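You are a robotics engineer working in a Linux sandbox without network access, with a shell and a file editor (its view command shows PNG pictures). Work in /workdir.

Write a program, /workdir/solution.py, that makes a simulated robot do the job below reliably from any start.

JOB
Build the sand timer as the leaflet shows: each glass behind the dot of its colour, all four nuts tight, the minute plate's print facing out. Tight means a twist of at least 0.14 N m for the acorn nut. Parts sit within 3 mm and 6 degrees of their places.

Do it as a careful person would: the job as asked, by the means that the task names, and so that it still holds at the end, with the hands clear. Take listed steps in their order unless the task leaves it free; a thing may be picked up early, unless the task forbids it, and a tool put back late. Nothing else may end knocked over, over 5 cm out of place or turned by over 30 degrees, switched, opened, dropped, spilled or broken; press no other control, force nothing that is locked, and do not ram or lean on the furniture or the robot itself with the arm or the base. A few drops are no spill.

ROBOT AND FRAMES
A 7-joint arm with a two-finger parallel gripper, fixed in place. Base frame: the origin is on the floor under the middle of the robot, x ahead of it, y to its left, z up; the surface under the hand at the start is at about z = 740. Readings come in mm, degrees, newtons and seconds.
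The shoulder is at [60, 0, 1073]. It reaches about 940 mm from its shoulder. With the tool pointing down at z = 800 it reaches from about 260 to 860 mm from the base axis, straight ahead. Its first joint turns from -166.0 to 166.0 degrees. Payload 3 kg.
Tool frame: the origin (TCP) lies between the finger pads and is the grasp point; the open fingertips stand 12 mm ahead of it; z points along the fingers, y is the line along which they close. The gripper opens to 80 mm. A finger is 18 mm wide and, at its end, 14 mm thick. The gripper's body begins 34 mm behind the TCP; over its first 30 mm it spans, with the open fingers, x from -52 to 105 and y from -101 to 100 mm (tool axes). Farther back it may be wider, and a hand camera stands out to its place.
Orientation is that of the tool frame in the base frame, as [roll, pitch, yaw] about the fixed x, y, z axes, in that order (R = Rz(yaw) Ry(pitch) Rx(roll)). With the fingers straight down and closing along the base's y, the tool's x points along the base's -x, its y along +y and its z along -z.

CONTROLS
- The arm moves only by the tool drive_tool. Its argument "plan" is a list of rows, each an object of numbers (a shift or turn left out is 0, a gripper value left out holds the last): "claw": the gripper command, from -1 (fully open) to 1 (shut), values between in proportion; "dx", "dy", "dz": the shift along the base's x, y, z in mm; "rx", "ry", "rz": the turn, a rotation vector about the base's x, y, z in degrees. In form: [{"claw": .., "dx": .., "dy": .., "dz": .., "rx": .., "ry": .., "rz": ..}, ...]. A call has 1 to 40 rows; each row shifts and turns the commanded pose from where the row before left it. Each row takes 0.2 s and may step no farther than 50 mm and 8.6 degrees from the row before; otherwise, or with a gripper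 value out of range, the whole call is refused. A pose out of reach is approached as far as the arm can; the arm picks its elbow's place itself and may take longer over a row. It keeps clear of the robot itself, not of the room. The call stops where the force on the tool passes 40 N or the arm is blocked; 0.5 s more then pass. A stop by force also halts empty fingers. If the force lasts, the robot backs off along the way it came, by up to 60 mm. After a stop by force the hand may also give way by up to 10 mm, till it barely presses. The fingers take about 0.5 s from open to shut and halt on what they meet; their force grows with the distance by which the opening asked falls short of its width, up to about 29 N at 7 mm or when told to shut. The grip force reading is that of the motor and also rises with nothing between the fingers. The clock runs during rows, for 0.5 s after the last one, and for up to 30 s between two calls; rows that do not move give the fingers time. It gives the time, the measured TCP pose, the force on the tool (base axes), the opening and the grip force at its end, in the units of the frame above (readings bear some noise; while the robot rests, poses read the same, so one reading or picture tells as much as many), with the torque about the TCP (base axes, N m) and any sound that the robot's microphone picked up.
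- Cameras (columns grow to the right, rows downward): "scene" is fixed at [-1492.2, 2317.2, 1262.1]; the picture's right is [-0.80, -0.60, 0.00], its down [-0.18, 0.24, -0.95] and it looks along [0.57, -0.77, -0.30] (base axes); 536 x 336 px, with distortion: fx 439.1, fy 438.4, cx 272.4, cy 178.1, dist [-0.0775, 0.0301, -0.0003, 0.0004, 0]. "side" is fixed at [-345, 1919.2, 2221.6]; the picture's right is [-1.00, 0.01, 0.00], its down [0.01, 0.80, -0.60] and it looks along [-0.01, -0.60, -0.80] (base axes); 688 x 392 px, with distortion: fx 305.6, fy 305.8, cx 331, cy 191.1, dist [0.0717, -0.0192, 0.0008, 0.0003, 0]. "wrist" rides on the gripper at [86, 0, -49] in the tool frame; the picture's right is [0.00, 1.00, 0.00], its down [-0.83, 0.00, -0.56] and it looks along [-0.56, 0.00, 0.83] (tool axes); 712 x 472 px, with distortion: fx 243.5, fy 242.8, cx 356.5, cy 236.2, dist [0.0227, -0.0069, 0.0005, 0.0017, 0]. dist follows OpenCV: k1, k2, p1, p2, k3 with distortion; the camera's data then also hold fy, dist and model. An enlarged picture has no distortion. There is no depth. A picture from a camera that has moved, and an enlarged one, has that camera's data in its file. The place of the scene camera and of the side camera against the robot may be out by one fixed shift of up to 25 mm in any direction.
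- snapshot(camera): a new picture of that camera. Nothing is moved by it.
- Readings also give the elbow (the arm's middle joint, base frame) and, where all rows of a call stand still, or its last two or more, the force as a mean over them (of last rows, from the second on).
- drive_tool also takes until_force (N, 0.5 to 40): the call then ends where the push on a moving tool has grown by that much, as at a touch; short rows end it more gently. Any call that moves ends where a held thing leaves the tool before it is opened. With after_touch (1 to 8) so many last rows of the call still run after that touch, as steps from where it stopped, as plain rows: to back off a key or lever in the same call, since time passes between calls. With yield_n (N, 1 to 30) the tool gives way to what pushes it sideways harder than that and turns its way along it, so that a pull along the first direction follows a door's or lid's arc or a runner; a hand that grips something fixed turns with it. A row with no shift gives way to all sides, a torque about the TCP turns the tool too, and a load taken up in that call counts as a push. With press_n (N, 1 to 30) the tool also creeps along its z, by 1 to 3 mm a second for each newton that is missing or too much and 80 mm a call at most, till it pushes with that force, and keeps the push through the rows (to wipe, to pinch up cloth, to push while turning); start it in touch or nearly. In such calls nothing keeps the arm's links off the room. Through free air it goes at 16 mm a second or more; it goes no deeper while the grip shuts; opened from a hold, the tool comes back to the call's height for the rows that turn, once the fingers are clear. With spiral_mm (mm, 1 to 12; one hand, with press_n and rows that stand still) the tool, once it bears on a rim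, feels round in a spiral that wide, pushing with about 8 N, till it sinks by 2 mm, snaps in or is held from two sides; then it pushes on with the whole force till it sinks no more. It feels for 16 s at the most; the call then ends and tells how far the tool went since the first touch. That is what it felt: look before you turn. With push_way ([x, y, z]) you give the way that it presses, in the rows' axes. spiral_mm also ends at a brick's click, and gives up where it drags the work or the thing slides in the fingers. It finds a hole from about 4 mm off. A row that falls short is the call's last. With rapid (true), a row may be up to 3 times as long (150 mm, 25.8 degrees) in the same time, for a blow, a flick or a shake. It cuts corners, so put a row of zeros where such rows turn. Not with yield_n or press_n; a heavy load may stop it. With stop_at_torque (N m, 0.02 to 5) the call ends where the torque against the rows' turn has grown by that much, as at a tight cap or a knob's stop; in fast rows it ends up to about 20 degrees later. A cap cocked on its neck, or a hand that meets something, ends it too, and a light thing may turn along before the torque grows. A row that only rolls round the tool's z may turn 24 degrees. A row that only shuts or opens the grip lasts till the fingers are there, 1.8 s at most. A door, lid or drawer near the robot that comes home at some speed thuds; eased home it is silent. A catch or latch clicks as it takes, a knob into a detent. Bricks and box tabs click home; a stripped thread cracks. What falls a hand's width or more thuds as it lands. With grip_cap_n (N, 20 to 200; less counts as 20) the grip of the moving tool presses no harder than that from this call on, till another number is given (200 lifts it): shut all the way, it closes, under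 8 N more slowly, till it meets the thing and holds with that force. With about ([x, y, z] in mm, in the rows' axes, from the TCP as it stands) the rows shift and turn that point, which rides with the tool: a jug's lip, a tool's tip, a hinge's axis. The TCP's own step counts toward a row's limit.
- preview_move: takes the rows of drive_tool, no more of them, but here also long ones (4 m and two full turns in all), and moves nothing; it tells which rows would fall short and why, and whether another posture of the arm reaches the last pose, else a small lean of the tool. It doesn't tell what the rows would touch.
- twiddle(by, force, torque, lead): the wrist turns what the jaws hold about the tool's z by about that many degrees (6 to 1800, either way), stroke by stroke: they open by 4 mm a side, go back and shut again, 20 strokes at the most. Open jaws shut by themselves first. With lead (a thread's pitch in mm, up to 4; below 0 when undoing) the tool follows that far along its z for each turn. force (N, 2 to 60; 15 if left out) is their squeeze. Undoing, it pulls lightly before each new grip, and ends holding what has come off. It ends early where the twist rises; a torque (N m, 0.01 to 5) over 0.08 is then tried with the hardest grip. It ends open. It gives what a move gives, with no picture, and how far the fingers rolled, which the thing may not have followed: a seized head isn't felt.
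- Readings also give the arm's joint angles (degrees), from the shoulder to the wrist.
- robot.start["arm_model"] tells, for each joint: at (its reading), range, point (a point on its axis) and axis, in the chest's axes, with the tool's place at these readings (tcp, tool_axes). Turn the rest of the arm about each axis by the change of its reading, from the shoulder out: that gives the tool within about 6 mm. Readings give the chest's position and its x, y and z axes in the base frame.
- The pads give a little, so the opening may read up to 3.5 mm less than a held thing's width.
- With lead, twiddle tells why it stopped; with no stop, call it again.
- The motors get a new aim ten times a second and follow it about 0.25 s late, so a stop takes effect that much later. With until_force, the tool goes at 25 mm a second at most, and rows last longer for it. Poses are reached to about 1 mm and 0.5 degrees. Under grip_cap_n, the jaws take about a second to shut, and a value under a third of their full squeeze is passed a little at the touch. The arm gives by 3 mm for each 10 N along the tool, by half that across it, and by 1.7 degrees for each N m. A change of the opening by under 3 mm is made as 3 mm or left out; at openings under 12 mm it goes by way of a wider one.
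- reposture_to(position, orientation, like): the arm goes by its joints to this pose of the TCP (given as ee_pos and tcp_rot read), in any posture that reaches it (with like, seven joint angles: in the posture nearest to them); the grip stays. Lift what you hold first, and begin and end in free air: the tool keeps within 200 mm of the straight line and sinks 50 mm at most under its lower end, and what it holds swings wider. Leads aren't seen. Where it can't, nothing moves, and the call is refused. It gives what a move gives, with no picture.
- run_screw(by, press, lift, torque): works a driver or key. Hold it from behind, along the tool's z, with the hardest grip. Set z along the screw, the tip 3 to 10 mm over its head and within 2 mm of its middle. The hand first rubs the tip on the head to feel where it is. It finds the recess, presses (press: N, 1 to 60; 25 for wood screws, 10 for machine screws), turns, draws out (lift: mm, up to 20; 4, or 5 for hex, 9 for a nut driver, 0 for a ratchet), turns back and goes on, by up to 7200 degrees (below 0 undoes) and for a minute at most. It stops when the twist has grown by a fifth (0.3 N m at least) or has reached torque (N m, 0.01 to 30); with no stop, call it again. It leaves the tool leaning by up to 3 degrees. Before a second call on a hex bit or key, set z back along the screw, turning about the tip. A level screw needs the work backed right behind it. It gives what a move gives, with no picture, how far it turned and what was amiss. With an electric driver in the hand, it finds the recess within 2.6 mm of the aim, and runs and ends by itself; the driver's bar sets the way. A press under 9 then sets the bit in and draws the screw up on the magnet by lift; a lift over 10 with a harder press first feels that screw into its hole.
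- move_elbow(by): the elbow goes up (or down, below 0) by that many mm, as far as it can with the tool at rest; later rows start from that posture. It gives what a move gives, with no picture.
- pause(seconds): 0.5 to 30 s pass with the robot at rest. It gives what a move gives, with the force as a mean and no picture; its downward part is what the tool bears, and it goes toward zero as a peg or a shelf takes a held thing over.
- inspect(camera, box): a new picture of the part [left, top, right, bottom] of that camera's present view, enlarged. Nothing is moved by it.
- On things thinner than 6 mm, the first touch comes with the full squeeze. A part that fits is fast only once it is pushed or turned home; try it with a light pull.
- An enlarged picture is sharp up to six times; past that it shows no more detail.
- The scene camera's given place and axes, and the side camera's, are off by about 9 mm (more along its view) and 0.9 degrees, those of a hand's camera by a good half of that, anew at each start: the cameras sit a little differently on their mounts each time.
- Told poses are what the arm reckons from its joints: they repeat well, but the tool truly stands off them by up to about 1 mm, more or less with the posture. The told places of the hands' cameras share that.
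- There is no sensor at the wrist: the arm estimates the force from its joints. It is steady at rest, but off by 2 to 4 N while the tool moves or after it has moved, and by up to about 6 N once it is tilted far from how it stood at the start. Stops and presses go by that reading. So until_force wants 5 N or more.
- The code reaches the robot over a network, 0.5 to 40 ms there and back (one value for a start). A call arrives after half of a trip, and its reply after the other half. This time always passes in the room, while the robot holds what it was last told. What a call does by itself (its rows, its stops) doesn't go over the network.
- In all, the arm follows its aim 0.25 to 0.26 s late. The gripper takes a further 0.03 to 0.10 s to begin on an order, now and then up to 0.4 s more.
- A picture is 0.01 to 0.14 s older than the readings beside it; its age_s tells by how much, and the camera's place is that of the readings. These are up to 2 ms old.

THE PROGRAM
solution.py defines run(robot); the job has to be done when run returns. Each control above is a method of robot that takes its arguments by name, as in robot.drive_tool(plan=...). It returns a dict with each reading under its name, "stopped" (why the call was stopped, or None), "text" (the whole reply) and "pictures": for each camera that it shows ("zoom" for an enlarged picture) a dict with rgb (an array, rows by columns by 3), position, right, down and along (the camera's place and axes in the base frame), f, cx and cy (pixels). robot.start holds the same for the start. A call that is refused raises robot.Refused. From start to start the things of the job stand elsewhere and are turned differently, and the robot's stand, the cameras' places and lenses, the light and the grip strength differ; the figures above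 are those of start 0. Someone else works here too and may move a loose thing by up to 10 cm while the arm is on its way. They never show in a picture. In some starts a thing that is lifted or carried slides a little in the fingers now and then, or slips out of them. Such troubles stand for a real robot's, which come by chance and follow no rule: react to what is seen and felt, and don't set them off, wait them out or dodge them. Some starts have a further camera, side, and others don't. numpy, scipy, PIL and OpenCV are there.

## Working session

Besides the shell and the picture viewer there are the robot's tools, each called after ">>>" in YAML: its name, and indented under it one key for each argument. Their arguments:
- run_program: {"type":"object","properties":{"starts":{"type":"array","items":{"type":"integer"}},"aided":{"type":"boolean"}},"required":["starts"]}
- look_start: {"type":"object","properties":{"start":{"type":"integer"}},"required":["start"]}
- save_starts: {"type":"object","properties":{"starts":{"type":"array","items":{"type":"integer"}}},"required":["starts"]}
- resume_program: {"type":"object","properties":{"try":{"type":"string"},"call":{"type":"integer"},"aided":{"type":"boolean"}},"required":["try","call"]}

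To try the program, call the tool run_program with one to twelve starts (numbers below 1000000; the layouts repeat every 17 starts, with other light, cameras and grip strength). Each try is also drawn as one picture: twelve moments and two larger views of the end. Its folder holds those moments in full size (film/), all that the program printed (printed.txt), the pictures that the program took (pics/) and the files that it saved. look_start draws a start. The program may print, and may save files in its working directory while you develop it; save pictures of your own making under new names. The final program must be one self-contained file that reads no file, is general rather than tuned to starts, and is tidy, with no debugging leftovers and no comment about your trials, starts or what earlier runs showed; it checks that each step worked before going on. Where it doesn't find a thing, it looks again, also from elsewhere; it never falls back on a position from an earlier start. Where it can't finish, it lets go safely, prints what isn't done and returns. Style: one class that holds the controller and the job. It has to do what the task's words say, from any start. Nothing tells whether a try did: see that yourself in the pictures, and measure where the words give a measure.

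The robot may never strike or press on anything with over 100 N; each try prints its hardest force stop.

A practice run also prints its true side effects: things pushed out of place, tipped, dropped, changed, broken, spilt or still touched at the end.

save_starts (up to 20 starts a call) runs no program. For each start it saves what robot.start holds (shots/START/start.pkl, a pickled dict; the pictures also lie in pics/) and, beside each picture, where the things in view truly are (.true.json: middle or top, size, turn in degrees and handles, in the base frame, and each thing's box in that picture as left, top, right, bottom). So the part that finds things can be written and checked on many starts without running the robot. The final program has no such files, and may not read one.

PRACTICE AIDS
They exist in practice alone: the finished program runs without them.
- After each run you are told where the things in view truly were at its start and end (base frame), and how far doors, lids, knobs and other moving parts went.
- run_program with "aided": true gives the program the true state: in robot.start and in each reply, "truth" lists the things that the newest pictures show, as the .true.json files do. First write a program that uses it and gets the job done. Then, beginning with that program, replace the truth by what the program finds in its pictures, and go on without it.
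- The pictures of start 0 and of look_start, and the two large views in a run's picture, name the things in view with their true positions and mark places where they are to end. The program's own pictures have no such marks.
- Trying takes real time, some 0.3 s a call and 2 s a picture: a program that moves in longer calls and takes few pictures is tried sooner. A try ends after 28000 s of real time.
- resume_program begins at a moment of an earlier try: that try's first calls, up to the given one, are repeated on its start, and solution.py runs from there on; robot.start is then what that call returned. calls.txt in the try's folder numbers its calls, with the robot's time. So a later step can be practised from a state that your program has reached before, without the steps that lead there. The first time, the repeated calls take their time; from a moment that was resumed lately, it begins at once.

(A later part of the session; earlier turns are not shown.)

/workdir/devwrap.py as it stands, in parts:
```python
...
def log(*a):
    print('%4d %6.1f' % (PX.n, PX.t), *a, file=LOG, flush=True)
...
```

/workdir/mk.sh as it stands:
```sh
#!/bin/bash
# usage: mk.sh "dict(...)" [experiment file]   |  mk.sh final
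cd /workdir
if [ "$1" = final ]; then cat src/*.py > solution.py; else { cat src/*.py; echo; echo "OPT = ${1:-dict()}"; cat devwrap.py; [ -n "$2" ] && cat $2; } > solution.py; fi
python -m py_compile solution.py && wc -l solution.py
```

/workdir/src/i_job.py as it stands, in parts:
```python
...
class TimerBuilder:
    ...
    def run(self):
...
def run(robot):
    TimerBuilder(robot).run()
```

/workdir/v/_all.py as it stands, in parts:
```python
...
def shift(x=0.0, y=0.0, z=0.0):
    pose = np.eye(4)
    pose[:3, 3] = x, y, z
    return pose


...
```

```bash
cd /workdir; cat src/h_plan.py; cat exp15.py
```

```text
# ---------------------------------------------------------------- planning

WIDTHS = {"seat": 30, "glass": 20, "cap": 27, "spindle": 18, "top": 50, "nut": 22, "plate": 3}
# How high over its foot the fingertips take a standing part, and how far from its foot they take a lying one.
TIPS = {"seat": 11, "glass": 82, "cap": 7, "spindle": 82, "top": 1.5, "nut": 2, "plate": 20}
GRIP_POINTS = {"seat": 12, "glass": 88, "cap": 9, "spindle": 89, "nut": 9.5}
PAD = 3.3
CARRY_HEIGHT, GATE_HEIGHT, GATE_RADII = 50, 300.0, (400.0, 560.0)
YAWS = range(0, 360, 10)


def grid(xs, ys, z, spacing=6):
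    return corners(*(np.linspace(*ends, 2 + int(np.ptp(ends) / spacing)) for ends in (xs, ys)), (z,))


def cloud(kind):
    """Points that cover a part's surface."""
    if kind == "plate":
        return np.vstack([grid((-65, 65), (-1.5, 1.5), z) for z in (16, 32)])
    if kind == "top":
        return np.vstack([grid(*np.c_[solid.min(0), solid.max(0)][:2], 12) for solid in SOLIDS[kind]])
    levels = np.linspace(HEIGHTS[kind], 0, 2 + int(HEIGHTS[kind] / 8))
    return np.vstack([circle_edge(0, 0, level, max(2, *(r for r, z in PROFILES[kind] if z >= level - 2)), 6)[:, :3]
                      for level in levels])


CLOUDS = {kind: cloud(kind) for kind in WIDTHS}
BASE_CLOUD = np.vstack([grid((-105, 105), (-70, 46), DECK, 8)]
                       + [circle_edge(x, y, z, 2.9)[::2, :3] for x, y in RODS for z in np.arange(ROD_TIP, DECK, -10)])
LEAFLET_CLOUD = apply(turn(x=90 - LEAFLET_LEAN), grid((-LEAFLET_WIDTH / 2, LEAFLET_WIDTH / 2), (0, LEAFLET_LENGTH + 6), 2, 12))
PEG_CLOUD = corners((-3, 3), (-3, 3), (12, 22, 32, 42))


def pointing(yaw, tilt=0.0):
    """The tool's turn with the camera's side toward a heading; a tilt above zero leans the hand away from that side."""
    return turn(z=yaw + 180) @ DOWN @ turn(y=tilt)


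def pinch(tips, yaw, tilt):
    """The tool's pose with the pads' middle over the origin and the fingertips at a height."""
    reach = 8.9 * np.cos(np.radians(tilt)) + 9.2 * abs(np.sin(np.radians(tilt)))
    return shift(z=tips + reach) @ pointing(yaw, tilt) @ shift(z=-PAD)


def opening(kind):
    return WIDTHS[kind] + (20 if kind in ("top", "plate") else 14)


def grasps(part):
    """Groups of tool poses that take a part, the plainest first; within a group it sits alike in the fingers."""
    kind, pose, tips = part.kind, part.pose, TIPS[part.kind]
    if kind == "plate":
        return [[pose @ turn(z=end) @ shift(z=5) @ turn(x=side * roll) @ shift(x=-59) @ pinch(tips - 5, 0, tilt)]
                for roll in (0, 5, 9, 13) for tilt in (25, 15, 35) for end in (0, 180) for side in (-1, 1)[:2 if roll else 1]]
    if kind == "top":
        return [[pose @ turn(z=end) @ shift(x=x) @ pinch(tips, 0, tilt) for end in (0, 180)]
                for x in (0, -15, 15, -28, 28) for tilt in (0, 15, -15, 30)]
    if is_upright(part):
        high = 16 if kind == "cap" else max(tips, 8)
        stances = [(tips, tilt) for tilt in (0, -10, 10, 20, -20, 30, 40, 50)] + [(high, 55)]
        return [[pose @ pinch(tips, yaw, tilt) for yaw in range(0, 360, 10 if tilt < 30 else 5)] for tips, tilt in stances]
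    if pose[2, 2] < -0.9:
        head = pose @ shift(z=HEIGHTS[kind]) @ turn(x=180)
        return [[head @ pinch(max(1.5, HEIGHTS[kind] - 19), yaw, tilt) for yaw in YAWS] for tilt in (50, 0, 25)]
    point, floor = apply(pose, [0, 0, GRIP_POINTS[kind]]), foot_of(kind, pose)
    below, tips = shift(*point[:2], floor) @ turn(z=heading(pose[:3, 2])), max(1.3, point[2] - floor - 11)
    return [[below @ pinch(tips, yaw, tilt)] for yaw, tilt in ((180, 50), (0, -25), (180, 0), (0, 0), (180, 25))]


def snatches(part):
    """Tool poses, each a group of its own, that take a fallen part by its middle at any angle, just to move it."""
    tall, middle, floor = HEIGHTS[part.kind] > 50, middle_of(part), foot_of(part.kind, part.pose)
    below, tips = shift(*middle[:2], floor) @ turn(z=heading(part.pose[:3, 2])), max(1.3, middle[2] - floor - 11)
    skews = (0, 22, -22, 45, -45) if tall else (90, -90, 68, -68, 45, -45, 22, -22)
    return [[below @ pinch(tips, side + skew, tilt)] for skew in skews for side in (0, 180)
            for tilt in ((0, 25, -25) if tall else (0, 25, -25, 50))]


def hold_of(part, tool):
    """A part's pose in the tool's frame once the pads have centred it and, as far as they can, squared it."""
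    local = inverse(tool) @ part.pose
    if HEIGHTS[part.kind] < 50 and abs(local[1, 2]) > 0.3:
        return shift(y=-apply(local, [0, 0, HEIGHTS[part.kind] / 2])[1]) @ local
    along = ([0, 0, PAD] - local[:3, 3]) @ local[:3, 2]
    x, _, z = apply(local, [0, 0, along])
    reverse = part.kind == "plate" and local[1, 1] < 0
    return shift(x, 0, z) @ turn(y=heading(local[[2, 0], 2])) @ turn(z=180 * reverse) @ shift(z=-along)


def held_end(hold):
    """The end by which the plate is held: 1 or -1 along its x."""
    return np.sign(inverse(hold)[0, 3])


def wall_room(scene, points):
    """How far points lie inside the walls."""
    return np.min([points[..., :2] @ normal - offset for normal, offset in scene.walls], axis=0)


def room(scene, poses, solids):
    """For each tool pose, how far some convex solids that ride with the tool keep from the scene's points and walls."""
    vertices = np.vstack(solids)
    span = np.linalg.norm(vertices, axis=1).max() + 30
    near = scene.points[((scene.points > poses[:, :3, 3].min(0) - span) & (scene.points < poses[:, :3, 3].max(0) + span)).all(1)]
    planes = [np.unique(ConvexHull(solid).equations.round(3), axis=0) for solid in solids]
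    result = []
    for pose in poses:
        local = (near - pose[:3, 3]) @ pose[:3, :3]
        local = local[((local > vertices.min(0) - 30) & (local < vertices.max(0) + 30)).all(1)]
        gaps = [(local @ faces[:, :3].T + faces[:, 3]).max(1).min(initial=30) for faces in planes]
        result.append(min(*gaps, wall_room(scene, apply(pose, vertices)).min()))
    return np.array(result)


def lowest(scene, poses, solids):
    """For each tool pose, how far some solids that ride with the tool keep above the table."""
    return (poses[:, 2, :3] @ np.vstack(solids).T).min(1) + poses[:, 2, 3] - scene.table


def comfort(arm, scene, poses, gap):
    """How roomy and easy each tool pose is; minus infinity where it is blocked or out of reach."""
    poses = np.asarray(poses)
    joints, reached = postures(arm, poses)
    reached &= (np.abs(joints - arm.limits[:, None]) > 3.5 + scene.spare).all((0, 2)) & (lowest(scene, poses, fingers(gap)) > 0)
    merits = np.full(len(poses), -np.inf)
    if reached.any():
        poses, joints = poses[reached], joints[reached]
        elbow, wrist = forward(arm, joints)[2][:, [3, 5]].transpose(1, 0, 2)
        links = [np.minimum(np.minimum(wall_room(scene, middle), middle[:, 2] - scene.table), scene.tree.query(middle)[0]) - 65
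                 for middle in (wrist, wrist + 100 * unit(elbow - wrist))]
        body = np.min([room(scene, poses, BODY), lowest(scene, poses, BODY), *links], axis=0)
        tips = room(scene, poses, fingers(gap))
        strain = 0.3 * np.maximum(0, 55 - joints[:, 3]) + 0.01 * np.abs(joints[:, 6] - arm.limits[:, 6].mean())
        merit = 5 * np.log(np.clip(body, 1, 20) * np.clip(tips, 1, 10) / 200) - strain
        merits[reached] = np.where((body > 1 + scene.spare) & (tips > scene.spare), merit, -np.inf)
    return merits


def between(start, goal, spacing):
    step = difference(start, goal)
    return [nudge(start, step * share) for share in np.linspace(0, 1, 2 + int(np.linalg.norm(step[:3]) / spacing))]


def gate_of(arm, table, pose):
    """The pose, high up and near the robot, from which the arm may swing freely."""
    outward = pose[:2, 3] - arm.points[0, :2]
    place = arm.points[0, :2] + unit(outward) * np.clip(np.linalg.norm(outward), *GATE_RADII)
    return shift(*place - pose[:2, 3], table + GATE_HEIGHT - pose[2, 3]) @ pose


def route(arm, scene, poses, gap, load):
    """The best way from a gate to one of some tool poses, straight down at the end, with a load as solids."""
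    poses = np.reshape(poses, (-1, 4, 4))
    merits = comfort(arm, scene, poses, gap) if len(poses) else np.zeros(0)
    for index in np.argsort(-merits)[:min(8, np.isfinite(merits).sum())]:
        pose, gate = poses[index], gate_of(arm, scene.table, poses[index])
        foot = lowest(scene, pose[None], fingers(gap) + [load])[0]
        for lift in dict.fromkeys(max(45, height - foot) for height in (175, 140, 105, 70)):
            lifted = shift(z=lift) @ pose
            across = between(lifted, gate, 30)
            merit = comfort(arm, scene, between(pose, lifted, 20) + across, gap).min()
            if np.isfinite(merit) and room(scene, np.array(across), [load]).min() > 4.5 + scene.spare:
                return SimpleNamespace(pose=pose, lifted=lifted, gate=gate, merit=merit)
    return None


def low_path(arm, scene, joints, start, goal, gap, load):
    """Tool poses that bring a load straight from one pose to another, as low as it safely can go; None if that is blocked."""
    change = postures(arm, [goal])[0][0] - joints
    shares = np.linspace(0, 1, 2 + int(max(np.linalg.norm((goal - start)[:2, 3]) / 25, np.abs(change).max() / 7)))[:, None]
    poses = forward(arm, joints + shares * change)[0]
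    poses[:, :3, 3] = start[:3, 3] + shares * (goal - start)[:3, 3]
    poses[0], poses[-1] = start, goal
    feet, needs = lowest(scene, poses, fingers(gap) + [load]), np.full(len(poses), np.inf)
    unwalled = SimpleNamespace(points=scene.points, walls=[(np.zeros(2), -np.inf)])
    for height in range(CARRY_HEIGHT, 240, 15):
        rest = np.flatnonzero(np.isinf(needs))
        if len(rest):
            raised = np.array([shift(z=height - feet[i]) @ poses[i] for i in rest])
            clear = (room(unwalled, raised, BODY + fingers(gap) + [load]) > 12) & np.isfinite(comfort(arm, scene, raised, gap))
            needs[rest[clear]] = height
    if np.isinf(needs).any():
        return None
    needs = np.maximum(needs, np.maximum(np.r_[feet[0], needs[:-1]], np.r_[needs[1:], feet[-1]]))
    heights = np.minimum(np.maximum.accumulate(needs), np.maximum.accumulate(needs[::-1])[::-1])
    path = [shift(z=rise) @ pose for rise, pose in zip(heights - feet, poses)]
    passed = np.array([pose for pair in zip(path, path[1:]) for pose in between(*pair, 12)])
    return path + [goal] if np.isfinite(comfort(arm, scene, passed, gap)).all() and room(scene, passed, [load]).min() > 4.5 else None


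def load_of(kind, hold):
    """The corners of the box round a held part, in the tool's frame."""
    vertices = np.vstack(SOLIDS[kind])
    return apply(hold, corners(*np.c_[vertices.min(0), vertices.max(0)]))


def route_to(arm, scene, kind, hold, goals):
    """The best way to bring a held part to one of some poses."""
    return route(arm, scene, [goal @ inverse(hold) for goal in goals], WIDTHS[kind] + 10, load_of(kind, hold))


def transfer(arm, scene, part, groups, gap, goals):
    """The best way to one of some grasps of a part from which it can be brought to a pose that goals gives for its hold."""
    best = None
    for rank, group in enumerate(groups):
        cost, hold = 6 * rank / len(groups), hold_of(part, group[0])
        if best and best.merit > -4 - cost:
            break
        taking = route(arm, scene, group, gap, load_of(part.kind, hold))
        putting = taking and route_to(arm, scene, part.kind, hold, goals(hold))
        if putting:
            taking.part, taking.gap, taking.merit = part, gap, taking.merit + putting.merit - cost
            best = taking if not best or taking.merit > best.merit else best
    return best


def free_spots(arm, scene, radius):
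    """Places on the table, within easy reach and clear for some radius, that have the most room round them."""
    places = np.array([arm.points[0] * [1, 1, 0] + apply(turn(z=a), [r, 0, scene.table])
                       for r in range(380, 700, 30) for a in range(-120, 121, 4)])
    places = places[scene.area[tuple(np.round((places[:, :2] - MAP[:2, 2]) / CELL).astype(int).T[::-1])]]
    low, high = (KDTree(scene.points[scene.points[:, 2] > scene.table + z, :2]).query(places[:, :2])[0] for z in (0, 45))
    scores = np.minimum(low, radius + 50) + np.minimum(np.minimum(high, wall_room(scene, places)), 200) / 3
    found = []
    for index in np.argsort(-scores):
        if len(found) < 5 and low[index] > radius and all(np.linalg.norm(places[index] - other) > 90 for other in found):
            found.append(places[index])
    return found


def standing_rests(arm, scene, kind):
    """Lists of poses in which to leave a part on the table: upright, and then leaning so that it stands up."""
    spots = [] if kind == "plate" else free_spots(arm, scene, 115 if kind == "top" else 45)
    return [[resting(kind, spot, yaw, side) for spot in spots for yaw in range(0, 360, 30) for side in {-lean, lean}]
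            for lean in ((0, 15, 28, 39) if kind in ("seat", "cap", "nut") else (0,))]


def lying_rests(arm, scene, kind):
    """Lists of poses in which to leave a part lying on the table, first those in which it is easy to stand up."""
    spots = free_spots(arm, scene, 45 + HEIGHTS[kind] / 4) if kind in GRIP_POINTS else []
    if not spots:
        return []
    poses = [resting(kind, spot, yaw, lean) for spot in spots for yaw in range(0, 360, 20) for lean in (-90, 90)]
    merits = comfort(arm, scene, [grasps(SimpleNamespace(kind=kind, pose=pose))[0][0] for pose in poses], opening(kind))
    return [[pose for pose, merit in zip(poses, merits) if merit > merits.max() - 3],
            [resting(kind, spot, yaw, lean) for spot in spots for yaw in range(0, 360, 30) for lean in (-105, 105)]]


def push_poses(end, x):
    """Tool poses on the base with the outside of a wide open finger in the slot's line at x, facing the middle."""
    stances = (90, 20), (90, 30), (90, 14), (-90, -20), (-90, -14)
    return np.array([shift(x + end * 54.2, SLOT_Y) @ pinch(37, yaw, tilt) for yaw, tilt in stances])


def come_to_rest(kind, pose):
    """The pose in which a part settles, upright or lying, from where it is let go."""
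    spot = [*apply(pose, [0, 0, HEIGHTS[kind] / 2])[:2], foot_of(kind, pose)]
    if pose[2, 2] > 0.7:
        return resting(kind, spot, heading(pose[:3, 0]), 0)
    return resting(kind, spot, heading(pose[:3, 2]), 90)
def experiment(b):
    for s in b.steps[:-1]: s.done = True
    real = b.scene
    def scene(without=(), timer=True):
        for s in b.steps[:-1]: s.placed = True
        try: return real(without, timer)
        finally:
            for s in b.steps[:-1]: s.placed = False
    b.scene = scene
    b.plan_shifting = lambda: None
    b.run()
    step = b.steps[-1]
    if not step.done: return
    for sway in (3.5, -3.5, 3.5):
        real_sight = b.sight_plate
        def fake():
            r = real_sight(); r.sway = sway; return r
        b.sight_plate = fake; log('deliberate lean', sway); b.push_plate(step); del b.sight_plate
        b.sight_plate(); b.robot.pause(seconds=10)
        for _ in range(3):
            b.push_plate(step)
            if step.done: break
```

```bash
cd /workdir; cat src/f_scene.py
```

```text
# ---------------------------------------------------------------- finding things

# The kit's colours as polygons over log(red / green) and log(blue / green), each less that of the table.
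TINTS = {
    "table": [(-0.15, -0.15), (0.06, -0.15), (0.06, 0.09), (-0.15, 0.09)],
    "steel": [(0.08, 0.03), (0.28, 0.03), (0.26, 0.3), (0, 0.3), (0, 0.12), (0.08, 0.1)],
    "ivory": [(0.1, -0.12), (0.29, -0.12), (0.29, 0.02), (0.1, 0.02)],
    "wood": [(0.3, -0.06), (0.4, -0.05), (0.56, -0.35), (0.62, -0.55), (0.47, -0.55), (0.3, -0.35)],
    "walnut": [(0.29, 0.2), (0.3, 0.05), (0.41, -0.05), (0.57, -0.35), (0.72, -0.4), (0.68, -0.1), (0.42, 0.2)],
    "yellow": [(0, -2), (0.8, -2), (0.62, -0.6), (0.46, -0.55), (0.29, -0.35), (0.15, -0.25), (0, -0.3)],
    "red": [(0.72, -0.2), (2, -0.2), (2, 0.5), (0.55, 0.5), (0.6, 0.1)],
    "blue": [(-0.5, 0.36), (0.35, 0.36), (0.35, 2), (-0.5, 2)],
}
PALETTE = np.zeros((256, 256), np.uint8)
for number, polygon in enumerate(TINTS.values(), 1):
    cv2.fillPoly(PALETTE, [np.round(np.array(polygon) * 64 + 128).astype(np.int32)], number)
COLOURS = {"seat": ("wood",), "cap": ("steel",), "nut": ("yellow",), "spindle": ("wood",), "glass": ("blue", "yellow", "red")}
FLOORS = {"glass": (0, 6), "spindle": (0, 8)}
# The leans in which a part that is not upright may come to rest.
LEANS = {"seat": (90, 180), "glass": (90,), "cap": (90, 118, 180), "spindle": (90,), "nut": (90, 117)}
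LEAST_SCORE = {"seat": 0.74, "glass": 0.55, "cap": 0.6, "spindle": 0.55, "top": 0.5, "nut": 0.65, "plate": 0.45}
SURE_SCORE = {"seat": 0.82, "glass": 0.55, "cap": 0.66, "spindle": 0.55, "nut": 0.88}
SANDS = ("blue", "yellow", "red")
CELL, CELLS = 3.0, (560, 760)
MAP = np.array([[CELL, 0, -500], [0, CELL, -1140], [0, 0, 1]])


def tint(rgb):
    level = np.log(cv2.GaussianBlur(rgb.astype(np.float32), (0, 0), 0.8) + 6)
    return level[..., ::2] - level[..., 1:2]


def table_tint(rgb):
    """The table's tint in a picture that shows mostly table."""
    tints = tint(rgb).reshape(-1, 2)[::7]
    middle = np.median(tints[tints[:, 0] <= np.percentile(tints[:, 0], 40)], axis=0)
    return np.median(tints[(np.abs(tints - middle) < 0.08).all(1)], axis=0)


def coloured(view, *colours):
    """The mask of a view's pixels that have one of some colours."""
    if not hasattr(view, "colours"):
        index = np.clip((tint(view.rgb) - view.table) * 64 + 128.5, 0, 255).astype(np.uint8)
        view.colours = PALETTE[index[..., 1], index[..., 0]] * ~view.hidden
    return np.isin(np.arange(256), [1 + list(TINTS).index(colour) for colour in colours])[view.colours]


def flatten(view, mask, height):
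    """A view's mask as it falls on the map of a level plane, from 0 to 1."""
    plane = (inverse(view.pose) @ shift(z=height))[:3, [0, 1, 3]] @ MAP
    lens = np.array([[view.focal, 0, view.centre[0]], [0, view.focal, view.centre[1]], [0, 0, 1]])
    return cv2.warpPerspective(mask.astype(np.float32), lens @ plane, CELLS, flags=cv2.INTER_LINEAR | cv2.WARP_INVERSE_MAP)


def votes(views, height, *colours):
    """For each cell of the map at a height, the share of the views of it that show one of some colours."""
    seen = sum(flatten(view, ~view.hidden, height) for view in views)
    return sum(flatten(view, coloured(view, *colours), height) for view in views) / np.maximum(seen, 1.5)


def seen_through(views, height):
    """The cells of the map at a height through which some view shows the bare table."""
    masks = (morph(coloured(view, "table"), cv2.MORPH_ERODE, 3) for view in views)
    return sum(flatten(view, mask, height) for view, mask in zip(views, masks)) > 0.8


def cell_points(cells):
    return cells * CELL + MAP[:2, 2]


def cells_within(points):
    """The cells of the map inside the convex hull of some points."""
    hull = cv2.convexHull(np.round((points[:, :2] - MAP[:2, 2]) / CELL).astype(np.int32))
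    return cv2.fillConvexPoly(np.zeros(CELLS[::-1], np.uint8), hull, 1) > 0


def morph(mask, operation, size):
    disc = np.hypot(*np.indices((size, size)) - size // 2) < size / 2
    return cv2.morphologyEx(mask.astype(np.uint8), operation, disc.astype(np.uint8)) > 0


def oblong(cells):
    """The smallest oblong round some cells: its pose, with x along it, its length and its width."""
    middle, (length, width), angle = cv2.minAreaRect(cell_points(cells).astype(np.float32))
    return shift(*middle) @ turn(z=angle + 90 * (width > length)), max(length, width) + CELL, min(length, width) + CELL


def patches(mask):
    """For each patch of a mask: its pixels, as rows of column and row."""
    count, labels, boxes, _ = cv2.connectedComponentsWithStats(mask.astype(np.uint8))
    return [np.argwhere(labels[y:y + h, x:x + w] == label)[:, ::-1] + [x, y]
            for label, (x, y, w, h, area) in enumerate(boxes) if label and area > 3]


def find_base(views, table):
    """The base's pose, found by its row of three dots, and the dots' colours from -x to +x."""
    best = 0.3, None, None
    for view in views:
        dots = []
        for colour in SANDS:
            for patch in patches(coloured(view, colour)):
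                points = cast(view, patch, table + DECK)
                if all(5 < side < 22 for side in cv2.minAreaRect(points[:, :2].astype(np.float32))[1]):
                    dots.append((colour, points.mean(0)))
        for row in permutations(dots, 3):
            colours, (first, middle, last) = zip(*row)
            if len(set(colours)) == 3 and abs(np.linalg.norm(last - first) - 92) < 7 \
                    and np.linalg.norm(first + last - 2 * middle) < 6:
                pose = shift(*middle) @ turn(z=heading(last - first)) @ shift(0, -DOT_Y, -DECK)
                near = crop([view], pose[:3, 3], 130)
                pose = refine(near, base_edges, pose, 2 * np.eye(6), (4, 2, 1))
                score = match(near, base_edges, pose, 1.0) - match(near, base_edges, pose @ shift(0, 2 * DOT_Y) @ turn(z=180), 1.0) / 2
                if score > best[0]:
                    best = score, shift(*apply(pose, [0, 0, DECK])[:2], table) @ turn(z=heading(pose[:3, 0])), colours
    return best[1:]


def calibrate(views, base):
    """From views of the base: the correction to the camera's told pose, the base's pose and the misfit in mm."""
    pairs = []
    for view in views:
        guesses = search([view], bare_base_edges, base, grid_shifts(24, 2), 3)[0], find_base([view], base[2, 3])[0]
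        poses = [refine([view], bare_base_edges, guess, 3 * np.eye(6), (4, 3, 2, 1, 0.6, 0.4))
                 for guess in guesses if guess is not None]
        pose = max(poses, key=lambda pose: match([view], bare_base_edges, pose))
        points, pixels, normals = snap(view, bare_base_edges, pose, 0.5)
        if match([view], bare_base_edges, pose) > 0.8 and len(points) > 250:
            pairs.append((view, apply(inverse(pose), points), pixels, normals))

    def unpack(x):
        return shift(*x[:3]) @ turn(*x[3:6]), nudge(base, np.r_[x[6:9], 0, 0, x[9]])

    def errors(x):
        correction, pose = unpack(x)
        rows = [x[:10] / [20, 20, 20, 2, 2, 2, 50, 50, 0.25, 10], x[10:] / np.tile([0.2] * 3 + [0.04] * 3, len(pairs))]
        for (view, points, pixels, normals), play in zip(pairs, x[10:].reshape(-1, 6)):
            camera = SimpleNamespace(pose=nudge(view.pose @ correction, play), focal=view.focal, centre=view.centre)
            seen, depth = project(camera, apply(pose, points))
            rows.append(((seen - pixels) * normals).sum(1) * depth / view.focal * 3)
        return np.concatenate(rows)

    if len(pairs) < 3:
        return np.eye(4), base, np.inf
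    rough = least_squares(errors, np.zeros(10 + 6 * len(pairs)), max_nfev=8)
    fit = least_squares(errors, rough.x, loss="soft_l1", max_nfev=12)
    return *unpack(fit.x), np.abs(fit.x[10:].reshape(-1, 6)[:, :3]).max()


def find_table(bare):
    """The corners of the table's top, counter-clockwise, from the cells seen bare."""
    pose, length, width = oblong(max(patches(morph(bare, cv2.MORPH_OPEN, 5)), key=len))
    return apply(pose, np.array([(1, 1, 0), (-1, 1, 0), (-1, -1, 0), (1, -1, 0)]) * [length / 2, width / 2, 0])


def find_leaflet(views, table, covered):
    """The leaflet's pose, at the middle of its foot with y leading back, from the cells that it covers."""
    paper = covered & (votes(views, table, "steel", "ivory") > 0.5)
    sheets = patches(morph(paper, cv2.MORPH_OPEN, 5))
    if not sheets:
        return None
    hull = cv2.convexHull(cell_points(max(sheets, key=len)).astype(np.float32))
    hull = cv2.approxPolyDP(hull, 8, True)[:, 0]
    sides = [shift(*(a + b) / 2, table) @ turn(z=heading(b - a)) for a, b in zip(hull, np.roll(hull, -1, 0))]
    poses = []
    for side in sides:
        if side[:2, 1] @ unit(side[:2, 3]) > 0.7:
            near = crop(views, side[:3, 3] + [0, 0, 20], 260, 4)
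            shifts = grid_shifts(1, 1 / 20, side[:3, :2].T * [[100], [20]])
            pose = shift(*shifts[match_shifts(near, leaflet_edges, side, shifts, 5).argmax()]) @ side
            pose = refine(near, leaflet_edges, pose, LEVEL * 5, (10, 6, 3, 2))
            poses.append((match(near, leaflet_edges, pose, 3), pose))
    score, pose = max(poses, key=lambda entry: entry[0], default=(0, None))
    return pose if score > 0.5 else None


def foot_of(kind, pose):
    """The height of a part's lowest point."""
    return apply(pose, np.vstack(SOLIDS[kind]))[:, 2].min()


def resting(kind, spot, yaw, lean):
    """The pose of a part that leans by some angle and touches the level of a spot."""
    pose = turn(z=yaw) @ turn(y=lean) @ shift(z=-HEIGHTS[kind] / 2)
    return shift(*spot) @ shift(z=-foot_of(kind, pose)) @ pose


def middle_of(part):
    return apply(part.pose, [0, 0, HEIGHTS[part.kind] / 2])


def is_upright(part):
    return part.pose[2, 2] > 0.9


def search(views, edges, pose, shifts, slack):
    """The best of some shifts of a pose, and its match."""
    scores = match_shifts(views, edges, pose, shifts, slack)
    return shift(*shifts[scores.argmax()]) @ pose, scores.max()


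def overlap(views, kind, pose):
    """How well a turned part's silhouette agrees with what is not bare table in the views, from 0 to 1."""
    both = either = 0
    for view in views:
        shape = SimpleNamespace(**{**vars(view), "hidden": np.zeros_like(view.hidden)})
        hide(shape, [apply(pose, solid) for solid in SOLIDS[kind]])
        scale = view.focal / project(view, pose[:3, 3])[1]
        around = cv2.distanceTransform((~shape.hidden).astype(np.uint8), cv2.DIST_L2, 3) < 7 * scale
        seen = np.where(shape.hidden, ~coloured(view, "table"), coloured(view, *COLOURS[kind])) & around & ~view.hidden
        both += (seen & shape.hidden).sum() / scale
        either += ((seen | shape.hidden) & ~view.hidden).sum() / scale
    return both / max(either, 1)


def settle(views, kind, pose, freedom):
    """A part fitted to the views from a close guess, with its score."""
    pose = refine(views, EDGES[kind], pose, freedom)
    score = match(views, EDGES[kind], pose, 0.5)
    if kind in ("seat", "cap", "nut"):
        share = 0.25 if kind == "cap" else 0.5
        score += share * (overlap(views, kind, pose) - score)
    return SimpleNamespace(kind=kind, pose=pose, score=score, colour=None)


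def best_of(parts):
    return max(parts, key=lambda part: part.score)


def locate_standing(views, kind, place, reach, table):
    """A turned part that stands within reach of a place, on the table or in its holder."""
    near = crop(views, np.r_[place[:2], table + HEIGHTS[kind] / 2], HEIGHTS[kind] / 2 + reach + 8)
    guesses = [search(near, EDGES[kind], shift(*place[:2], table + floor), grid_shifts(reach, 1.5), 1.5)[0]
               for floor in FLOORS.get(kind, (0,))]
    return best_of(settle(near, kind, guess, LEVEL[:2]) for guess in guesses)


def locate_fallen(views, kind, place, reach, floor):
    """A turned part that lies or stands on its head within reach of a place; for a glass that is the sand's place."""
    height = HEIGHTS[kind]
    near = crop(views, np.r_[place[:2], floor + RADII[kind]], height * (0.8 if kind == "glass" else 0.5) + reach + 8)
    yaws = {"glass": range(0, 360, 6), "spindle": range(0, 180, 6)}.get(kind, range(0, 360, 20))
    rests = [resting(kind, [*place[:2], floor], yaw, lean) @ shift(z=24 * (kind == "glass"))
             for lean in LEANS[kind] for yaw in (yaws if lean < 180 else [0])]
    rests = [search(near, EDGES[kind], pose, grid_shifts(reach, 1.5), 1.5) for pose in rests]
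    rests.sort(key=lambda entry: -entry[1] - overlap(near, kind, entry[0]))
    return best_of(settle(near, kind, pose, LEVEL * [[1], [1], [5]]) for pose, _ in rests[:4])


def locate_top(views, guess):
    """The top, level or propped on something, from a guess at its outline on the table."""
    near = crop(views, guess[:3, 3], 125)
    shifts = np.vstack([grid_shifts(12, 3) + [0, 0, z] for z in (0, 6, 12, 18)])
    leans = (0, 0), (-8, 0), (8, 0), (0, -7), (0, 7)
    guesses = [search(near, top_edges, guess @ turn(z=a) @ turn(*lean), shifts, 3) for a in (-4, 0, 4) for lean in leans]
    guesses.sort(key=lambda entry: -entry[1])
    return best_of(settle(near, "top", refine(near, top_edges, pose, 3 * np.eye(6), (5, 3, 2)), np.eye(6))
                   for pose, _ in guesses[:3])


def print_seen(views, pose):
    """The share of the plate's -y face that the views show in the colours of its printed dots."""
    face = apply(pose, corners(np.arange(-63, 63.5, 0.5), (-1.5,), np.arange(13, 30)))
    shares = [0.0]
    for view in views:
        pixels = project(view, face)[0]
        if angle_between(view.pose[:3, 3] - pose[:3, 3], -pose[:3, 1]) < 72 and in_frame(view, pixels).all():
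            shares.append(coloured(view, "red", "blue")[tuple(pixels.round().astype(int).T[::-1])].mean())
    return max(shares)


def locate_plate(views, guess):
    """The plate standing in its block, from a guess at the block's outline."""
    near = crop(views, guess[:3, 3], 90, 4)
    shifts = grid_shifts(1, 1 / 10, guess[:3, :2].T * [[14], [10]])
    pose = max((search(near, plate_edges, guess @ turn(z=a), shifts, 1.5) for a in range(-8, 9, 2)), key=lambda entry: entry[1])[0]
    plate = settle(near, "plate", pose, LEVEL)
    front, back = print_seen(views, plate.pose), print_seen(views, plate.pose @ turn(z=180))
    plate.pose = plate.pose @ turn(z=180 * (back > front))
    plate.score *= max(front, back) > 0.004
    return plate


def peaks(scores, least, spacing, most):
    """The places of the highest cells of a map."""
    scores, found = scores.copy(), []
    while len(found) < most and scores.max() > least:
        cell = np.unravel_index(scores.argmax(), scores.shape)[::-1]
        found.append(cell_points(np.array(cell)))
        cv2.circle(scores, tuple(map(int, cell)), int(spacing / CELL), 0, -1)
    return found


def spots(scores, radius):
    """How much each cell of a map stands out as the middle of a round spot."""
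    inner, outer = (int(2 * r / CELL) | 1 for r in (0.7 * radius, radius + 10))
    ring = cv2.circle(np.zeros((outer + 2, outer + 2), np.float32), (outer // 2 + 1,) * 2, outer // 2, 1)
    return cv2.blur(scores, (inner, inner)) - cv2.filter2D(scores, -1, ring / ring.sum())


def oblongs(mask, lengths, widths):
    """The poses of the patches of a map that have a given size."""
    shapes = [oblong(patch) for size in (5, 11) for patch in patches(morph(mask, cv2.MORPH_OPEN, size))]
    return [pose for pose, length, width in shapes if lengths[0] < length < lengths[1] and widths[0] < width < widths[1]]


def distinct(parts):
    """The parts that pass for real, best first, and one for each place."""
    kept = []
    for part in sorted(parts, key=lambda part: -part.score):
        if part.score > LEAST_SCORE[part.kind] and all(np.linalg.norm(middle_of(part) - middle_of(other)) > 18 for other in kept):
            kept.append(part)
    return kept


def find_turned(views, table, area, kind, colour, count):
    """At most so many turned parts of one kind and colour within an area of the map."""
    height, radius = HEIGHTS[kind], RADII[kind]
    low = votes(views, table + 12, colour) * (area & ~seen_through(views, table + 12))
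    if kind == "spindle":
        wood = np.minimum(votes(views, table + 60, colour), votes(views, table + 88, colour))
        seeds = peaks(cv2.blur(wood, (3, 3)) * (area & ~seen_through(views, table + 88)), 0.45, 20, 30)
    elif kind == "glass":
        seeds = peaks(spots(votes(views, table + 28, colour), 15) * (area & ~seen_through(views, table + 28)), 0.25, 20, 3)
    else:
        seeds = peaks(spots(low, radius) * area, 0.25, 20, 14)
    found = [locate_standing(views, kind, seed, 15 if height > 50 else 8, table) for seed in seeds]
    sure = [part for part in distinct(found) if part.score > SURE_SCORE[kind]]
    if len(sure) < count:
        if height > 50:
            seeds = [cell_points(patch).mean(0) for patch in patches(low > 0.5) if 25 < len(patch) < 350]
        seeds = [seed for seed in seeds if all(np.linalg.norm(seed - part.pose[:2, 3]) > 25 for part in sure)]
        found += [locate_fallen(views, kind, seed, 24 if height > 50 else 8, table) for seed in seeds[:8]]
    return distinct(found)[:count]


def find_parts(views, table, area, wanted):
    """The loose parts within an area of the map, given a list of the kinds and colours wanted."""
    parts = []
    for kind, colour in dict.fromkeys(wanted):
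        if kind == "top":
            outlines = oblongs(area & morph(votes(views, table + 20, colour) > 0.5, cv2.MORPH_CLOSE, 7), (150, 230), (50, 125))
            found = distinct(locate_top(views, shift(z=table) @ pose) for pose in outlines)[:1]
        elif kind == "plate":
            outlines = oblongs(area & ~seen_through(views, table + 8), (70, 145), (28, 64))
            found = distinct(locate_plate(views, shift(z=table + 5) @ pose) for pose in outlines)[:1]
        else:
            found = find_turned(views, table, area, kind, colour, wanted.count((kind, colour)))
        for part in found:
            part.colour = colour
        parts += found
    return parts


def relocate(view, part, reach, table):
    """A loose part as a view shows it, within reach of where it was."""
    if part.kind in PROFILES and not is_upright(part) and HEIGHTS[part.kind] < 50:
        return locate_fallen([view], part.kind, middle_of(part), reach, foot_of(part.kind, part.pose))
    if part.kind in PROFILES and is_upright(part) and part.pose[2, 3] < table + 10:
        found = locate_standing([view], part.kind, part.pose[:3, 3], reach, table)
        found.pose[:3, :3] = part.pose[:3, :3]
        return found
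    edges, turns = EDGES[part.kind], (-3, 0, 3) if part.kind in ("top", "plate") else (-8, -4, 0, 4, 8)
    guesses = [search([view], edges, nudge(part.pose, [0, 0, 0, 0, 0, a]), grid_shifts(reach, 1.5), 1.5) for a in turns]
    freedom = np.eye(6) if part.kind == "top" else LEVEL * [[1], [1], [3]]
    return settle([view], part.kind, max(guesses, key=lambda entry: entry[1])[0], freedom)


def locate_held(view, kind, tool, hold):
    """The pose of a held part as a view shows it, also where it has slid or swung in the fingers."""
    edges, (across, closing, along) = EDGES[kind], tool[:3, :3].T
    freedom, rolls, trust = np.eye(6), (0, -5, 5), 0.05
    if kind == "plate":
        freedom, rolls, trust = LEVEL * [[1], [1], [0.3]], (0,), 0.15
    swings = [tool @ shift(z=PAD) @ turn(roll, a) @ shift(z=-PAD) @ hold for roll in rolls for a in range(-24, 25, 4)]
    guesses = [search([view], edges, pose, grid_shifts(9, 1.5, np.array([across, along])), 1.5) for pose in swings]
    guesses.sort(key=lambda entry: -entry[1])
    poses = [refine([view], edges, pose, freedom) for pose in [tool @ hold] + [pose for pose, _ in guesses[:4]]]
    scores = [match([view], edges, pose, 0.5) for pose in poses]
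    scores[0] += trust
    pose = poses[np.argmax(scores)]
    if HEIGHTS[kind] > 50 and angle_between(pose[:3, 2], (tool @ hold)[:3, 2]) < 1.6:
        # The pads square a tall part more truly than a picture can show.
        pose = shift(*apply(pose, [0, 0, 60]) - apply(tool @ hold, [0, 0, 60])) @ tool @ hold
        pose = refine([view], edges, pose, np.eye(6)[:3], (0.6, 0.4, 0.4))
    return pose


def edge_rise(view, pose):
    """How much higher than at a pose the plate's upper edge seems, by the width that it shows from above."""
    def edges(eye):
        return np.vstack([line_edge([-20, y, 32], [20, y, 32], 0.4) for y in (-1.5, 1.5)])

    across, up = pose[:3, 1:3].T
    fit = refine([view], edges, pose, [[*across, 0, 0, 0], [*10 * up, 0, 0, 0], [0, 0, 0, *up]], (1, 0.6, 0.4, 0.3, 0.3))
    return (fit - pose)[:3, 3] @ up


def locate_fitted(view, kind, place, shifts):
    """How far a part sits from its place, searching over some shifts; None if the view doesn't show it there."""
    pose = refine([view], EDGES[kind], search([view], EDGES[kind], place, shifts, 0.7)[0], np.eye(6)[:3])
    return pose[:3, 3] - place[:3, 3] if match([view], EDGES[kind], pose, 0.5) > (0.6 if kind == "nut" else 0.4) else None


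def plate_in_slot(end, out):
    """The plate's pose on the base with one end so far out over the slot's rim and the other on the slot's floor."""
    pitch = np.degrees(np.arcsin(SLOT_DEPTH / (130 - out)))
    return shift(end * SLOT_END, SLOT_Y, DECK) @ turn(y=-end * pitch) @ shift(x=end * (out - 65))


def locate_in_slot(view, base):
    """The plate in the base's slot: its score, the end that stands out (0 for neither), how far, and its top's sway in y."""
    floor = shift(0, SLOT_Y, DECK - SLOT_DEPTH)
    cases = [(0, 0, floor)] + [(end, out, plate_in_slot(end, out)) for end in (-1, 1) for out in range(0, 60, 3)]
    along, across = base[:3, :2].T
    freedom = [[*along, 0, 0, 0], [*across / 3, 0, 0, 0], [0, 0, 0, *along], [0, 0, 0, 0, 0, 0.3]]
    fits = []
    for end, out, pose in cases:
        leaning = [base @ floor @ turn(x=lean) @ inverse(floor) @ pose for lean in range(-8, 9, 2)]
        pose = max(leaning, key=lambda pose: match([view], plate_edges, pose, 1.0))
        pose = refine([view], plate_edges, pose, freedom, (1.0, 0.6, 0.4))
        fits.append(SimpleNamespace(score=match([view], plate_edges, pose, 0.5), end=end, out=out,
                                    sway=apply(inverse(base) @ pose, [0, 0, HEIGHTS["plate"]])[1] - SLOT_Y))
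    return best_of(fits)


def find_fixtures(covered, parts, table):
    """Points over the low things that are no loose parts: the racks, the plate's block and whatever else is there."""
    for part in parts:
        if part.pose[2, 3] < table + {"top": 17, "plate": 0}.get(part.kind, 3) or not is_upright(part):
            covered = covered & ~morph(cells_within(apply(part.pose, np.vstack(SOLIDS[part.kind]))), cv2.MORPH_DILATE, 5)
    points = cell_points(2 * np.argwhere(morph(covered, cv2.MORPH_OPEN, 5)[::2, ::2])[:, ::-1])
    return np.c_[points, np.full(len(points), table + 16)]


def find_walls(outline):
    """The table's edges other than the one toward the robot, as inward normals and offsets: walls may stand there."""
    normals = unit(np.roll(outline, -1, 0) - outline)[:, 1::-1] * [-1, 1]
    return sorted(zip(normals, (normals * outline[:, :2]).sum(1)), key=lambda wall: wall[1])[:3]
```

```bash
cd /workdir; cat src/d_vision.py src/e_hand.py; cat exp16.py; cat brief.py; cat ck.py; cat ed.py; ls runs | tail -30
```

```text
# ---------------------------------------------------------------- pictures

LEVEL = np.eye(6)[[0, 1, 5]]


def stitch(pictures):
    """Joins enlarged pictures from one camera pose into one, of even exposure: its pixels, focal length and centre."""
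    focal = max(picture["f"] for picture in pictures)
    spans = [(np.array([(0, 0), p["rgb"].shape[1::-1]]) - [p["cx"], p["cy"]]) * focal / p["f"] for p in pictures]
    low, high = np.min(spans, axis=(0, 1)), np.max(spans, axis=(0, 1))
    size = tuple(np.round(high - low).astype(int))
    whole = np.full(size[::-1] + (3,), np.nan, np.float32)
    for picture, span in zip(pictures, spans):
        warp = np.c_[np.eye(2) * focal / picture["f"], span[0] - low]
        piece = cv2.warpAffine(picture["rgb"].astype(np.float32), warp, size, borderValue=[np.nan] * 3)
        ratios = (whole / (piece + 0.01))[np.isfinite(whole + piece)]
        whole = np.where(np.isnan(whole), piece * (np.median(ratios) if len(ratios) else 1), whole)
    return whole * 255 / max(255, np.nanmax(whole)), focal, -low


def project(view, points):
    """Pixels and depths of points in a view."""
    local = (np.asarray(points, float) - view.pose[:3, 3]) @ view.pose[:3, :3]
    depth = local[..., 2]
    return local[..., :2] / np.maximum(depth, 1.0)[..., None] * view.focal + view.centre, depth


def cast(view, pixels, height):
    """Where the rays through pixels meet the level plane at a height."""
    flat = (np.asarray(pixels, float) - view.centre) / view.focal
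    rays = np.concatenate([flat, np.ones_like(flat[..., :1])], -1) @ view.pose[:3, :3].T
    return view.pose[:3, 3] + rays * ((height - view.pose[2, 3]) / np.minimum(rays[..., 2:], -1e-3))


def in_frame(view, pixels, border=3):
    rows, columns = view.rgb.shape[:2]
    return ((pixels > border) & (pixels < [columns - 1 - border, rows - 1 - border])).all(-1)


def crop(views, point, radius, most=3):
    """The parts of the views that show a place best, at most so many."""
    found = []
    for view in views:
        pixel, depth = project(view, point)
        if depth > 30 and in_frame(view, pixel) and not view.hidden[int(pixel[1]), int(pixel[0])]:
            box = project(view, point + corners(*[(-radius, radius)] * 3))[0]
            (left, top), (right, bottom) = np.maximum(box.min(0), 0).astype(int), box.max(0).astype(int)
            part = SimpleNamespace(rgb=view.rgb[top:bottom, left:right], hidden=view.hidden[top:bottom, left:right],
                                   centre=view.centre - [left, top], focal=view.focal, pose=view.pose, table=view.table)
            shown = (~part.hidden).sum() / np.prod(np.ptp(box, axis=0))
            found.append((shown * view.focal / np.linalg.norm(point - view.pose[:3, 3]), part))
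    return [part for _, part in sorted(found, key=lambda entry: -entry[0])[:most]]


def sample(image, pixels):
    pixels = pixels.astype(np.float32)
    return cv2.remap(image, pixels[..., 0], pixels[..., 1], cv2.INTER_LINEAR, borderMode=cv2.BORDER_REPLICATE)


def find_edges(view):
    """Adds to a view its colour gradients and, for eight directions, the distance to the nearest edge."""
    if hasattr(view, "tensor"):
        return
    smooth = cv2.GaussianBlur(view.rgb.astype(np.float32), (0, 0), 1.1)
    gx, gy = (cv2.Sobel(smooth, cv2.CV_32F, *order, scale=1 / 8) for order in ((1, 0), (0, 1)))
    view.tensor = np.dstack([(gx * gx).sum(2), (gx * gy).sum(2), (gy * gy).sum(2)])
    xx, xy, yy = view.tensor.transpose(2, 0, 1)
    strength = np.sqrt((xx + yy + np.hypot(xx - yy, 2 * xy)) / 2)
    direction = np.arctan2(2 * xy, xx - yy) / 2
    view.floor = max(1.6, 2.8 * float(np.percentile(strength, 35)))
    dx, dy = ((strength * 50 * f(direction)).astype(np.int16) for f in (np.cos, np.sin))
    edges = cv2.Canny(dx, dy, 50 * view.floor, 90 * view.floor, L2gradient=True) > 0
    view.distance = []
    for index in range(8):
        along = np.abs((direction - index * np.pi / 8 + np.pi / 2) % np.pi - np.pi / 2) < 0.36
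        view.distance.append(cv2.distanceTransform((~(edges & along)).astype(np.uint8), cv2.DIST_L2, 3))
    view.distance = np.minimum(view.distance, 255).astype(np.uint8)


def outline(view, edges, pose):
    """A model's edge points that a view can show: their places, pixels and normals in the picture."""
    rows = edges(apply(inverse(pose), view.pose[:3, 3]))
    points = apply(pose, rows[:, :3])
    pixels, depth = project(view, points)
    along = unit(project(view, points + 0.1 * rows[:, 3:] @ pose[:3, :3].T)[0] - pixels)
    keep = (depth > 20) & in_frame(view, pixels)
    keep[keep] = ~view.hidden[tuple(pixels[keep].astype(int).T[::-1])]
    return points[keep], pixels[keep], along[keep, ::-1] * [1, -1]


def edge_distance(view, pixels, normals):
    find_edges(view)
    index = np.round(np.arctan2(normals[..., 1], normals[..., 0]) / (np.pi / 8)).astype(int) % 8
    column = np.clip(np.round(pixels[..., 0]).astype(int), 0, view.rgb.shape[1] - 1)
    row = np.clip(np.round(pixels[..., 1]).astype(int), 0, view.rgb.shape[0] - 1)
    return view.distance[index, row, column].astype(np.float32)


def match_shifts(views, edges, pose, shifts, slack):
    """For each shift of a pose, the share of the model's edges within slack mm of an edge in the pictures."""
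    total, count = np.zeros(len(shifts)), 0
    for view in views:
        points, _, normals = outline(view, edges, pose)
        if len(points):
            every = 1 + len(points) // 250
            pixels, depth = project(view, points[::every] + shifts[:, None])
            allowed = np.maximum(1.5, slack * view.focal / np.median(depth))
            total += np.exp(-(edge_distance(view, pixels, normals[::every]) / allowed) ** 2).sum(1) * every
            count += pixels.shape[1] * every
    return total / max(count, 30)


def match(views, edges, pose, slack=0.35):
    return match_shifts(views, edges, pose, np.zeros((1, 3)), slack)[0]


def grid_shifts(reach, step, axes=np.eye(3)[:2]):
    ticks = np.arange(-round(reach / step), round(reach / step) + 1) * step
    return np.array(list(product(ticks, repeat=len(axes)))) @ axes


def snap(view, edges, pose, reach):
    """Pairs model edge points with the picture's edges up to reach mm away: points, pixels, normals."""
    find_edges(view)
    points, pixels, normals = outline(view, edges, pose)
    if len(points) < 3:
        return points[:0], pixels[:0], normals[:0]
    span = max(2.0, reach * view.focal / np.median(project(view, points)[1]))
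    offsets = np.arange(-np.ceil(span) - 1, np.ceil(span) + 1.5, 0.5)
    probes = pixels[:, None] + offsets[:, None] * normals[:, None]
    xx, xy, yy = sample(view.tensor, probes).transpose(2, 0, 1)
    nx, ny = normals[:, :1], normals[:, 1:]
    across = np.sqrt(np.maximum(nx * nx * xx + 2 * nx * ny * xy + ny * ny * yy, 0))
    before, here, after = across[:, :-4], across[:, 2:-2], across[:, 4:]
    peak = (here >= before) & (here > after) & (here > view.floor) & (here ** 2 > 0.75 * (xx + yy)[:, 2:-2])
    merit = peak * np.sqrt(here) * np.exp(-(offsets[2:-2] / span) ** 2)
    at = np.arange(len(points)), merit.argmax(1)
    bend = np.minimum(before[at] - 2 * here[at] + after[at], -1e-6)
    offset = offsets[2:-2][at[1]] + np.clip((before[at] - after[at]) / (2 * bend), -0.6, 0.6)
    found = merit[at] > 0
    return points[found], (pixels + offset[:, None] * normals)[found], normals[found]


def refine(views, edges, pose, freedom, reaches=(1.5, 1.0, 0.6, 0.4, 0.4)):
    """Fits a pose to the pictures' edges.

    The rows of freedom are the steps (as for nudge) that the pose may take, each as long as it is likely.
    """
    freedom = np.asarray(freedom, float)
    total = np.zeros(len(freedom))
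    for reach in reaches:
        slopes, errors = [np.zeros((0, len(freedom)))], [np.zeros(0)]
        for view in views:
            points, targets, normals = snap(view, edges, pose, reach)
            pixels, depth = project(view, points)
            moves = freedom[:, None, :3] + np.cross(np.radians(freedom[:, None, 3:]), points - pose[:3, 3])
            scale = depth / view.focal
            slopes.append((((project(view, points + 1e-3 * moves)[0] - pixels) * 1e3 * normals).sum(-1) * scale).T)
            errors.append(((targets - pixels) * normals).sum(-1) * scale)
        slopes, errors = np.concatenate(slopes), np.concatenate(errors)
        step = np.zeros(len(freedom))
        for width in (reach, reach / 2, reach / 3):
            weights = 4 / (1 + ((errors - slopes @ step) / width) ** 2) ** 2
            step = np.linalg.solve(slopes.T * weights @ slopes + np.eye(len(freedom)), slopes.T * weights @ errors - total)
        total += step
        pose = nudge(pose, step @ freedom)
    return pose



# ---------------------------------------------------------------- the hand

BODY = [corners((-20, 20), (-103, 103), (-35, -85)),
        corners((-32, 32), (-103, 103), (-83, -115)),
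        corners((-52, 0), (-18.5, 18.5), (-45, -115)),
        np.array([(x, y, z) for x, z in ((30, -86), (96, -46), (113, -68), (113, -115), (30, -115)) for y in (-13, 13)]),
        corners((-70, 110), (-45, 45), (-112, -215))]
FINGER = [corners((-9.2, 9.2), (0, 14.2), (12.2, -5.5)),
          np.r_[corners((-10, 10), (6, 16), (-5,)), corners((-11, 11), (6, 27), (-28, -40))],
          corners((-11, 11), (0, 27), (-28, -40))]


def fingers(gap):
    return [(solid + [0, gap / 2, 0]) * [1, side, 1] for solid in FINGER for side in (-1, 1)]


def hide(view, solids):
    """Marks as hidden what lies behind some convex solids."""
    mask = view.hidden.astype(np.uint8)
    for solid in solids:
        pixels = np.clip(project(view, solid)[0], -9000, 9000)
        cv2.fillConvexPoly(mask, cv2.convexHull(pixels.astype(np.int32)), 1)
    view.hidden = mask > 0


def hide_hand(view, tool, gap, margin):
    solids = fingers(gap) + [corners((-21, 21), (-103, 103), (-36, -42))]
    hide(view, [apply(tool, solid + margin * np.sign(solid - solid.mean(0))) for solid in solids])
def experiment(b):
    b.aim = b.tool; z0 = b.tool[2, 3]; p0 = b.tool
    def rep(tag): print(tag, 'd', difference(p0, b.tool), 'F', b.reading['ft_force'], 'M', b.reading['moment'], b.reading['stopped'])
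    for r in (1.5, 2.5):
        for a in range(0, 360, 45):
            b.move(shift(*apply(turn(z=a), [r, 0, -1.5])) @ p0, step=1); rep('r %.1f a %d' % (r, a))
import sys,re,subprocess
for f in sys.argv[1:]:
    out=subprocess.run(['python','summ.py',f],capture_output=True,text=True).stdout.split('\n'); print(out[0]); cs=[]
    for l in out[1:]:
        cs+=re.findall(r' c(\d+)/(\d+)',l)
        odd=any(k in l for k in ('TROUBLE','SLIP','NOPATH','STOP','REF','SHIFT','SOUND','#','None')) or len(re.findall(r' h\.',l))>3 or 'STOCK False' in l
        odd|=any(float(x)<.6 for x in re.findall(r' [sb](\.\d\d)',l) if x!='.00')
        odd|=any(max(abs(float(y)) for y in x.split(','))>3 for x in re.findall(r' h\.\d\d\((.*?)\)',l))
        if odd: print('  ',l[:300])
    print('   carries',len(cs),'time',sum(int(a) for a,_ in cs),'joint off',sorted(int(b) for _,b in cs)[-5:])
from dev import *
import sys,time
g=load_src(); globals().update(g)
np.set_printoptions(legacy='1.25',suppress=True,precision=1,linewidth=200)
def load(f):
    b=g['TimerBuilder'].__new__(g['TimerBuilder']); vars(b).update(pickle.load(open(f,'rb'))); b.robot=SimpleNamespace(Refused=KeyError); return b
F='/workdir/src/f_scene.py'; H='/workdir/src/h_plan.py'; I='/workdir/src/i_job.py'; C='/workdir/src/c_shapes.py'; D='/workdir/src/d_vision.py'; G='/workdir/src/g_arm.py'; W='/workdir/devwrap.py'
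def sub(f,a,b):
    s=open(f).read(); assert s.count(a)==1,(f,a,s.count(a)); open(f,'w').write(s.replace(a,b))
def between(f,a,b,new):
    s=open(f).read(); i=s.index(a); j=s.index(b,i+1) if b else len(s); open(f,'w').write(s[:i]+new+s[j:])
021_start139
021_start144
021_start145
022_start153
022_start155
022_start157
022_start158
023_start159
023_start160
023_start162
023_start163
023_start164
023_start165
023_start166
023_start167
024_start160
025_start160
026_start160
027_start171
027_start173
027_start176
027_start177
027_start178
027_start179
027_start180
027_start181
027_start182
027_start183
027_start184
027_start185
```

```bash
cd /workdir; cp -r src src_v5; cat > exp17.py <<'EOF'
def experiment(b):
    for s in b.steps[:-1]: s.done = True
    real = b.scene
    def scene(without=(), timer=True):
        for s in b.steps[:-1]: s.placed = True
        try: return real(without, timer)
        finally:
            for s in b.steps[:-1]: s.placed = False
    b.scene = scene
    b.plan_shifting = lambda: None
    rl = b.lower_plate; n = [0]
    side = np.random.choice([-6, 6])
    def lower_plate(step, target):
        n[0] += 1
        if n[0] == 1:
            log('DELIBERATE MISS', side); target = shift(*side * b.base[:2, 1]) @ target
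        r = rl(step, target); log('lower_plate', r); return r
    b.lower_plate = lower_plate
    b.run()
EOF
./mk.sh "dict(save=True, troubles=4)" exp17.py
```

```text
2080 solution.py
```

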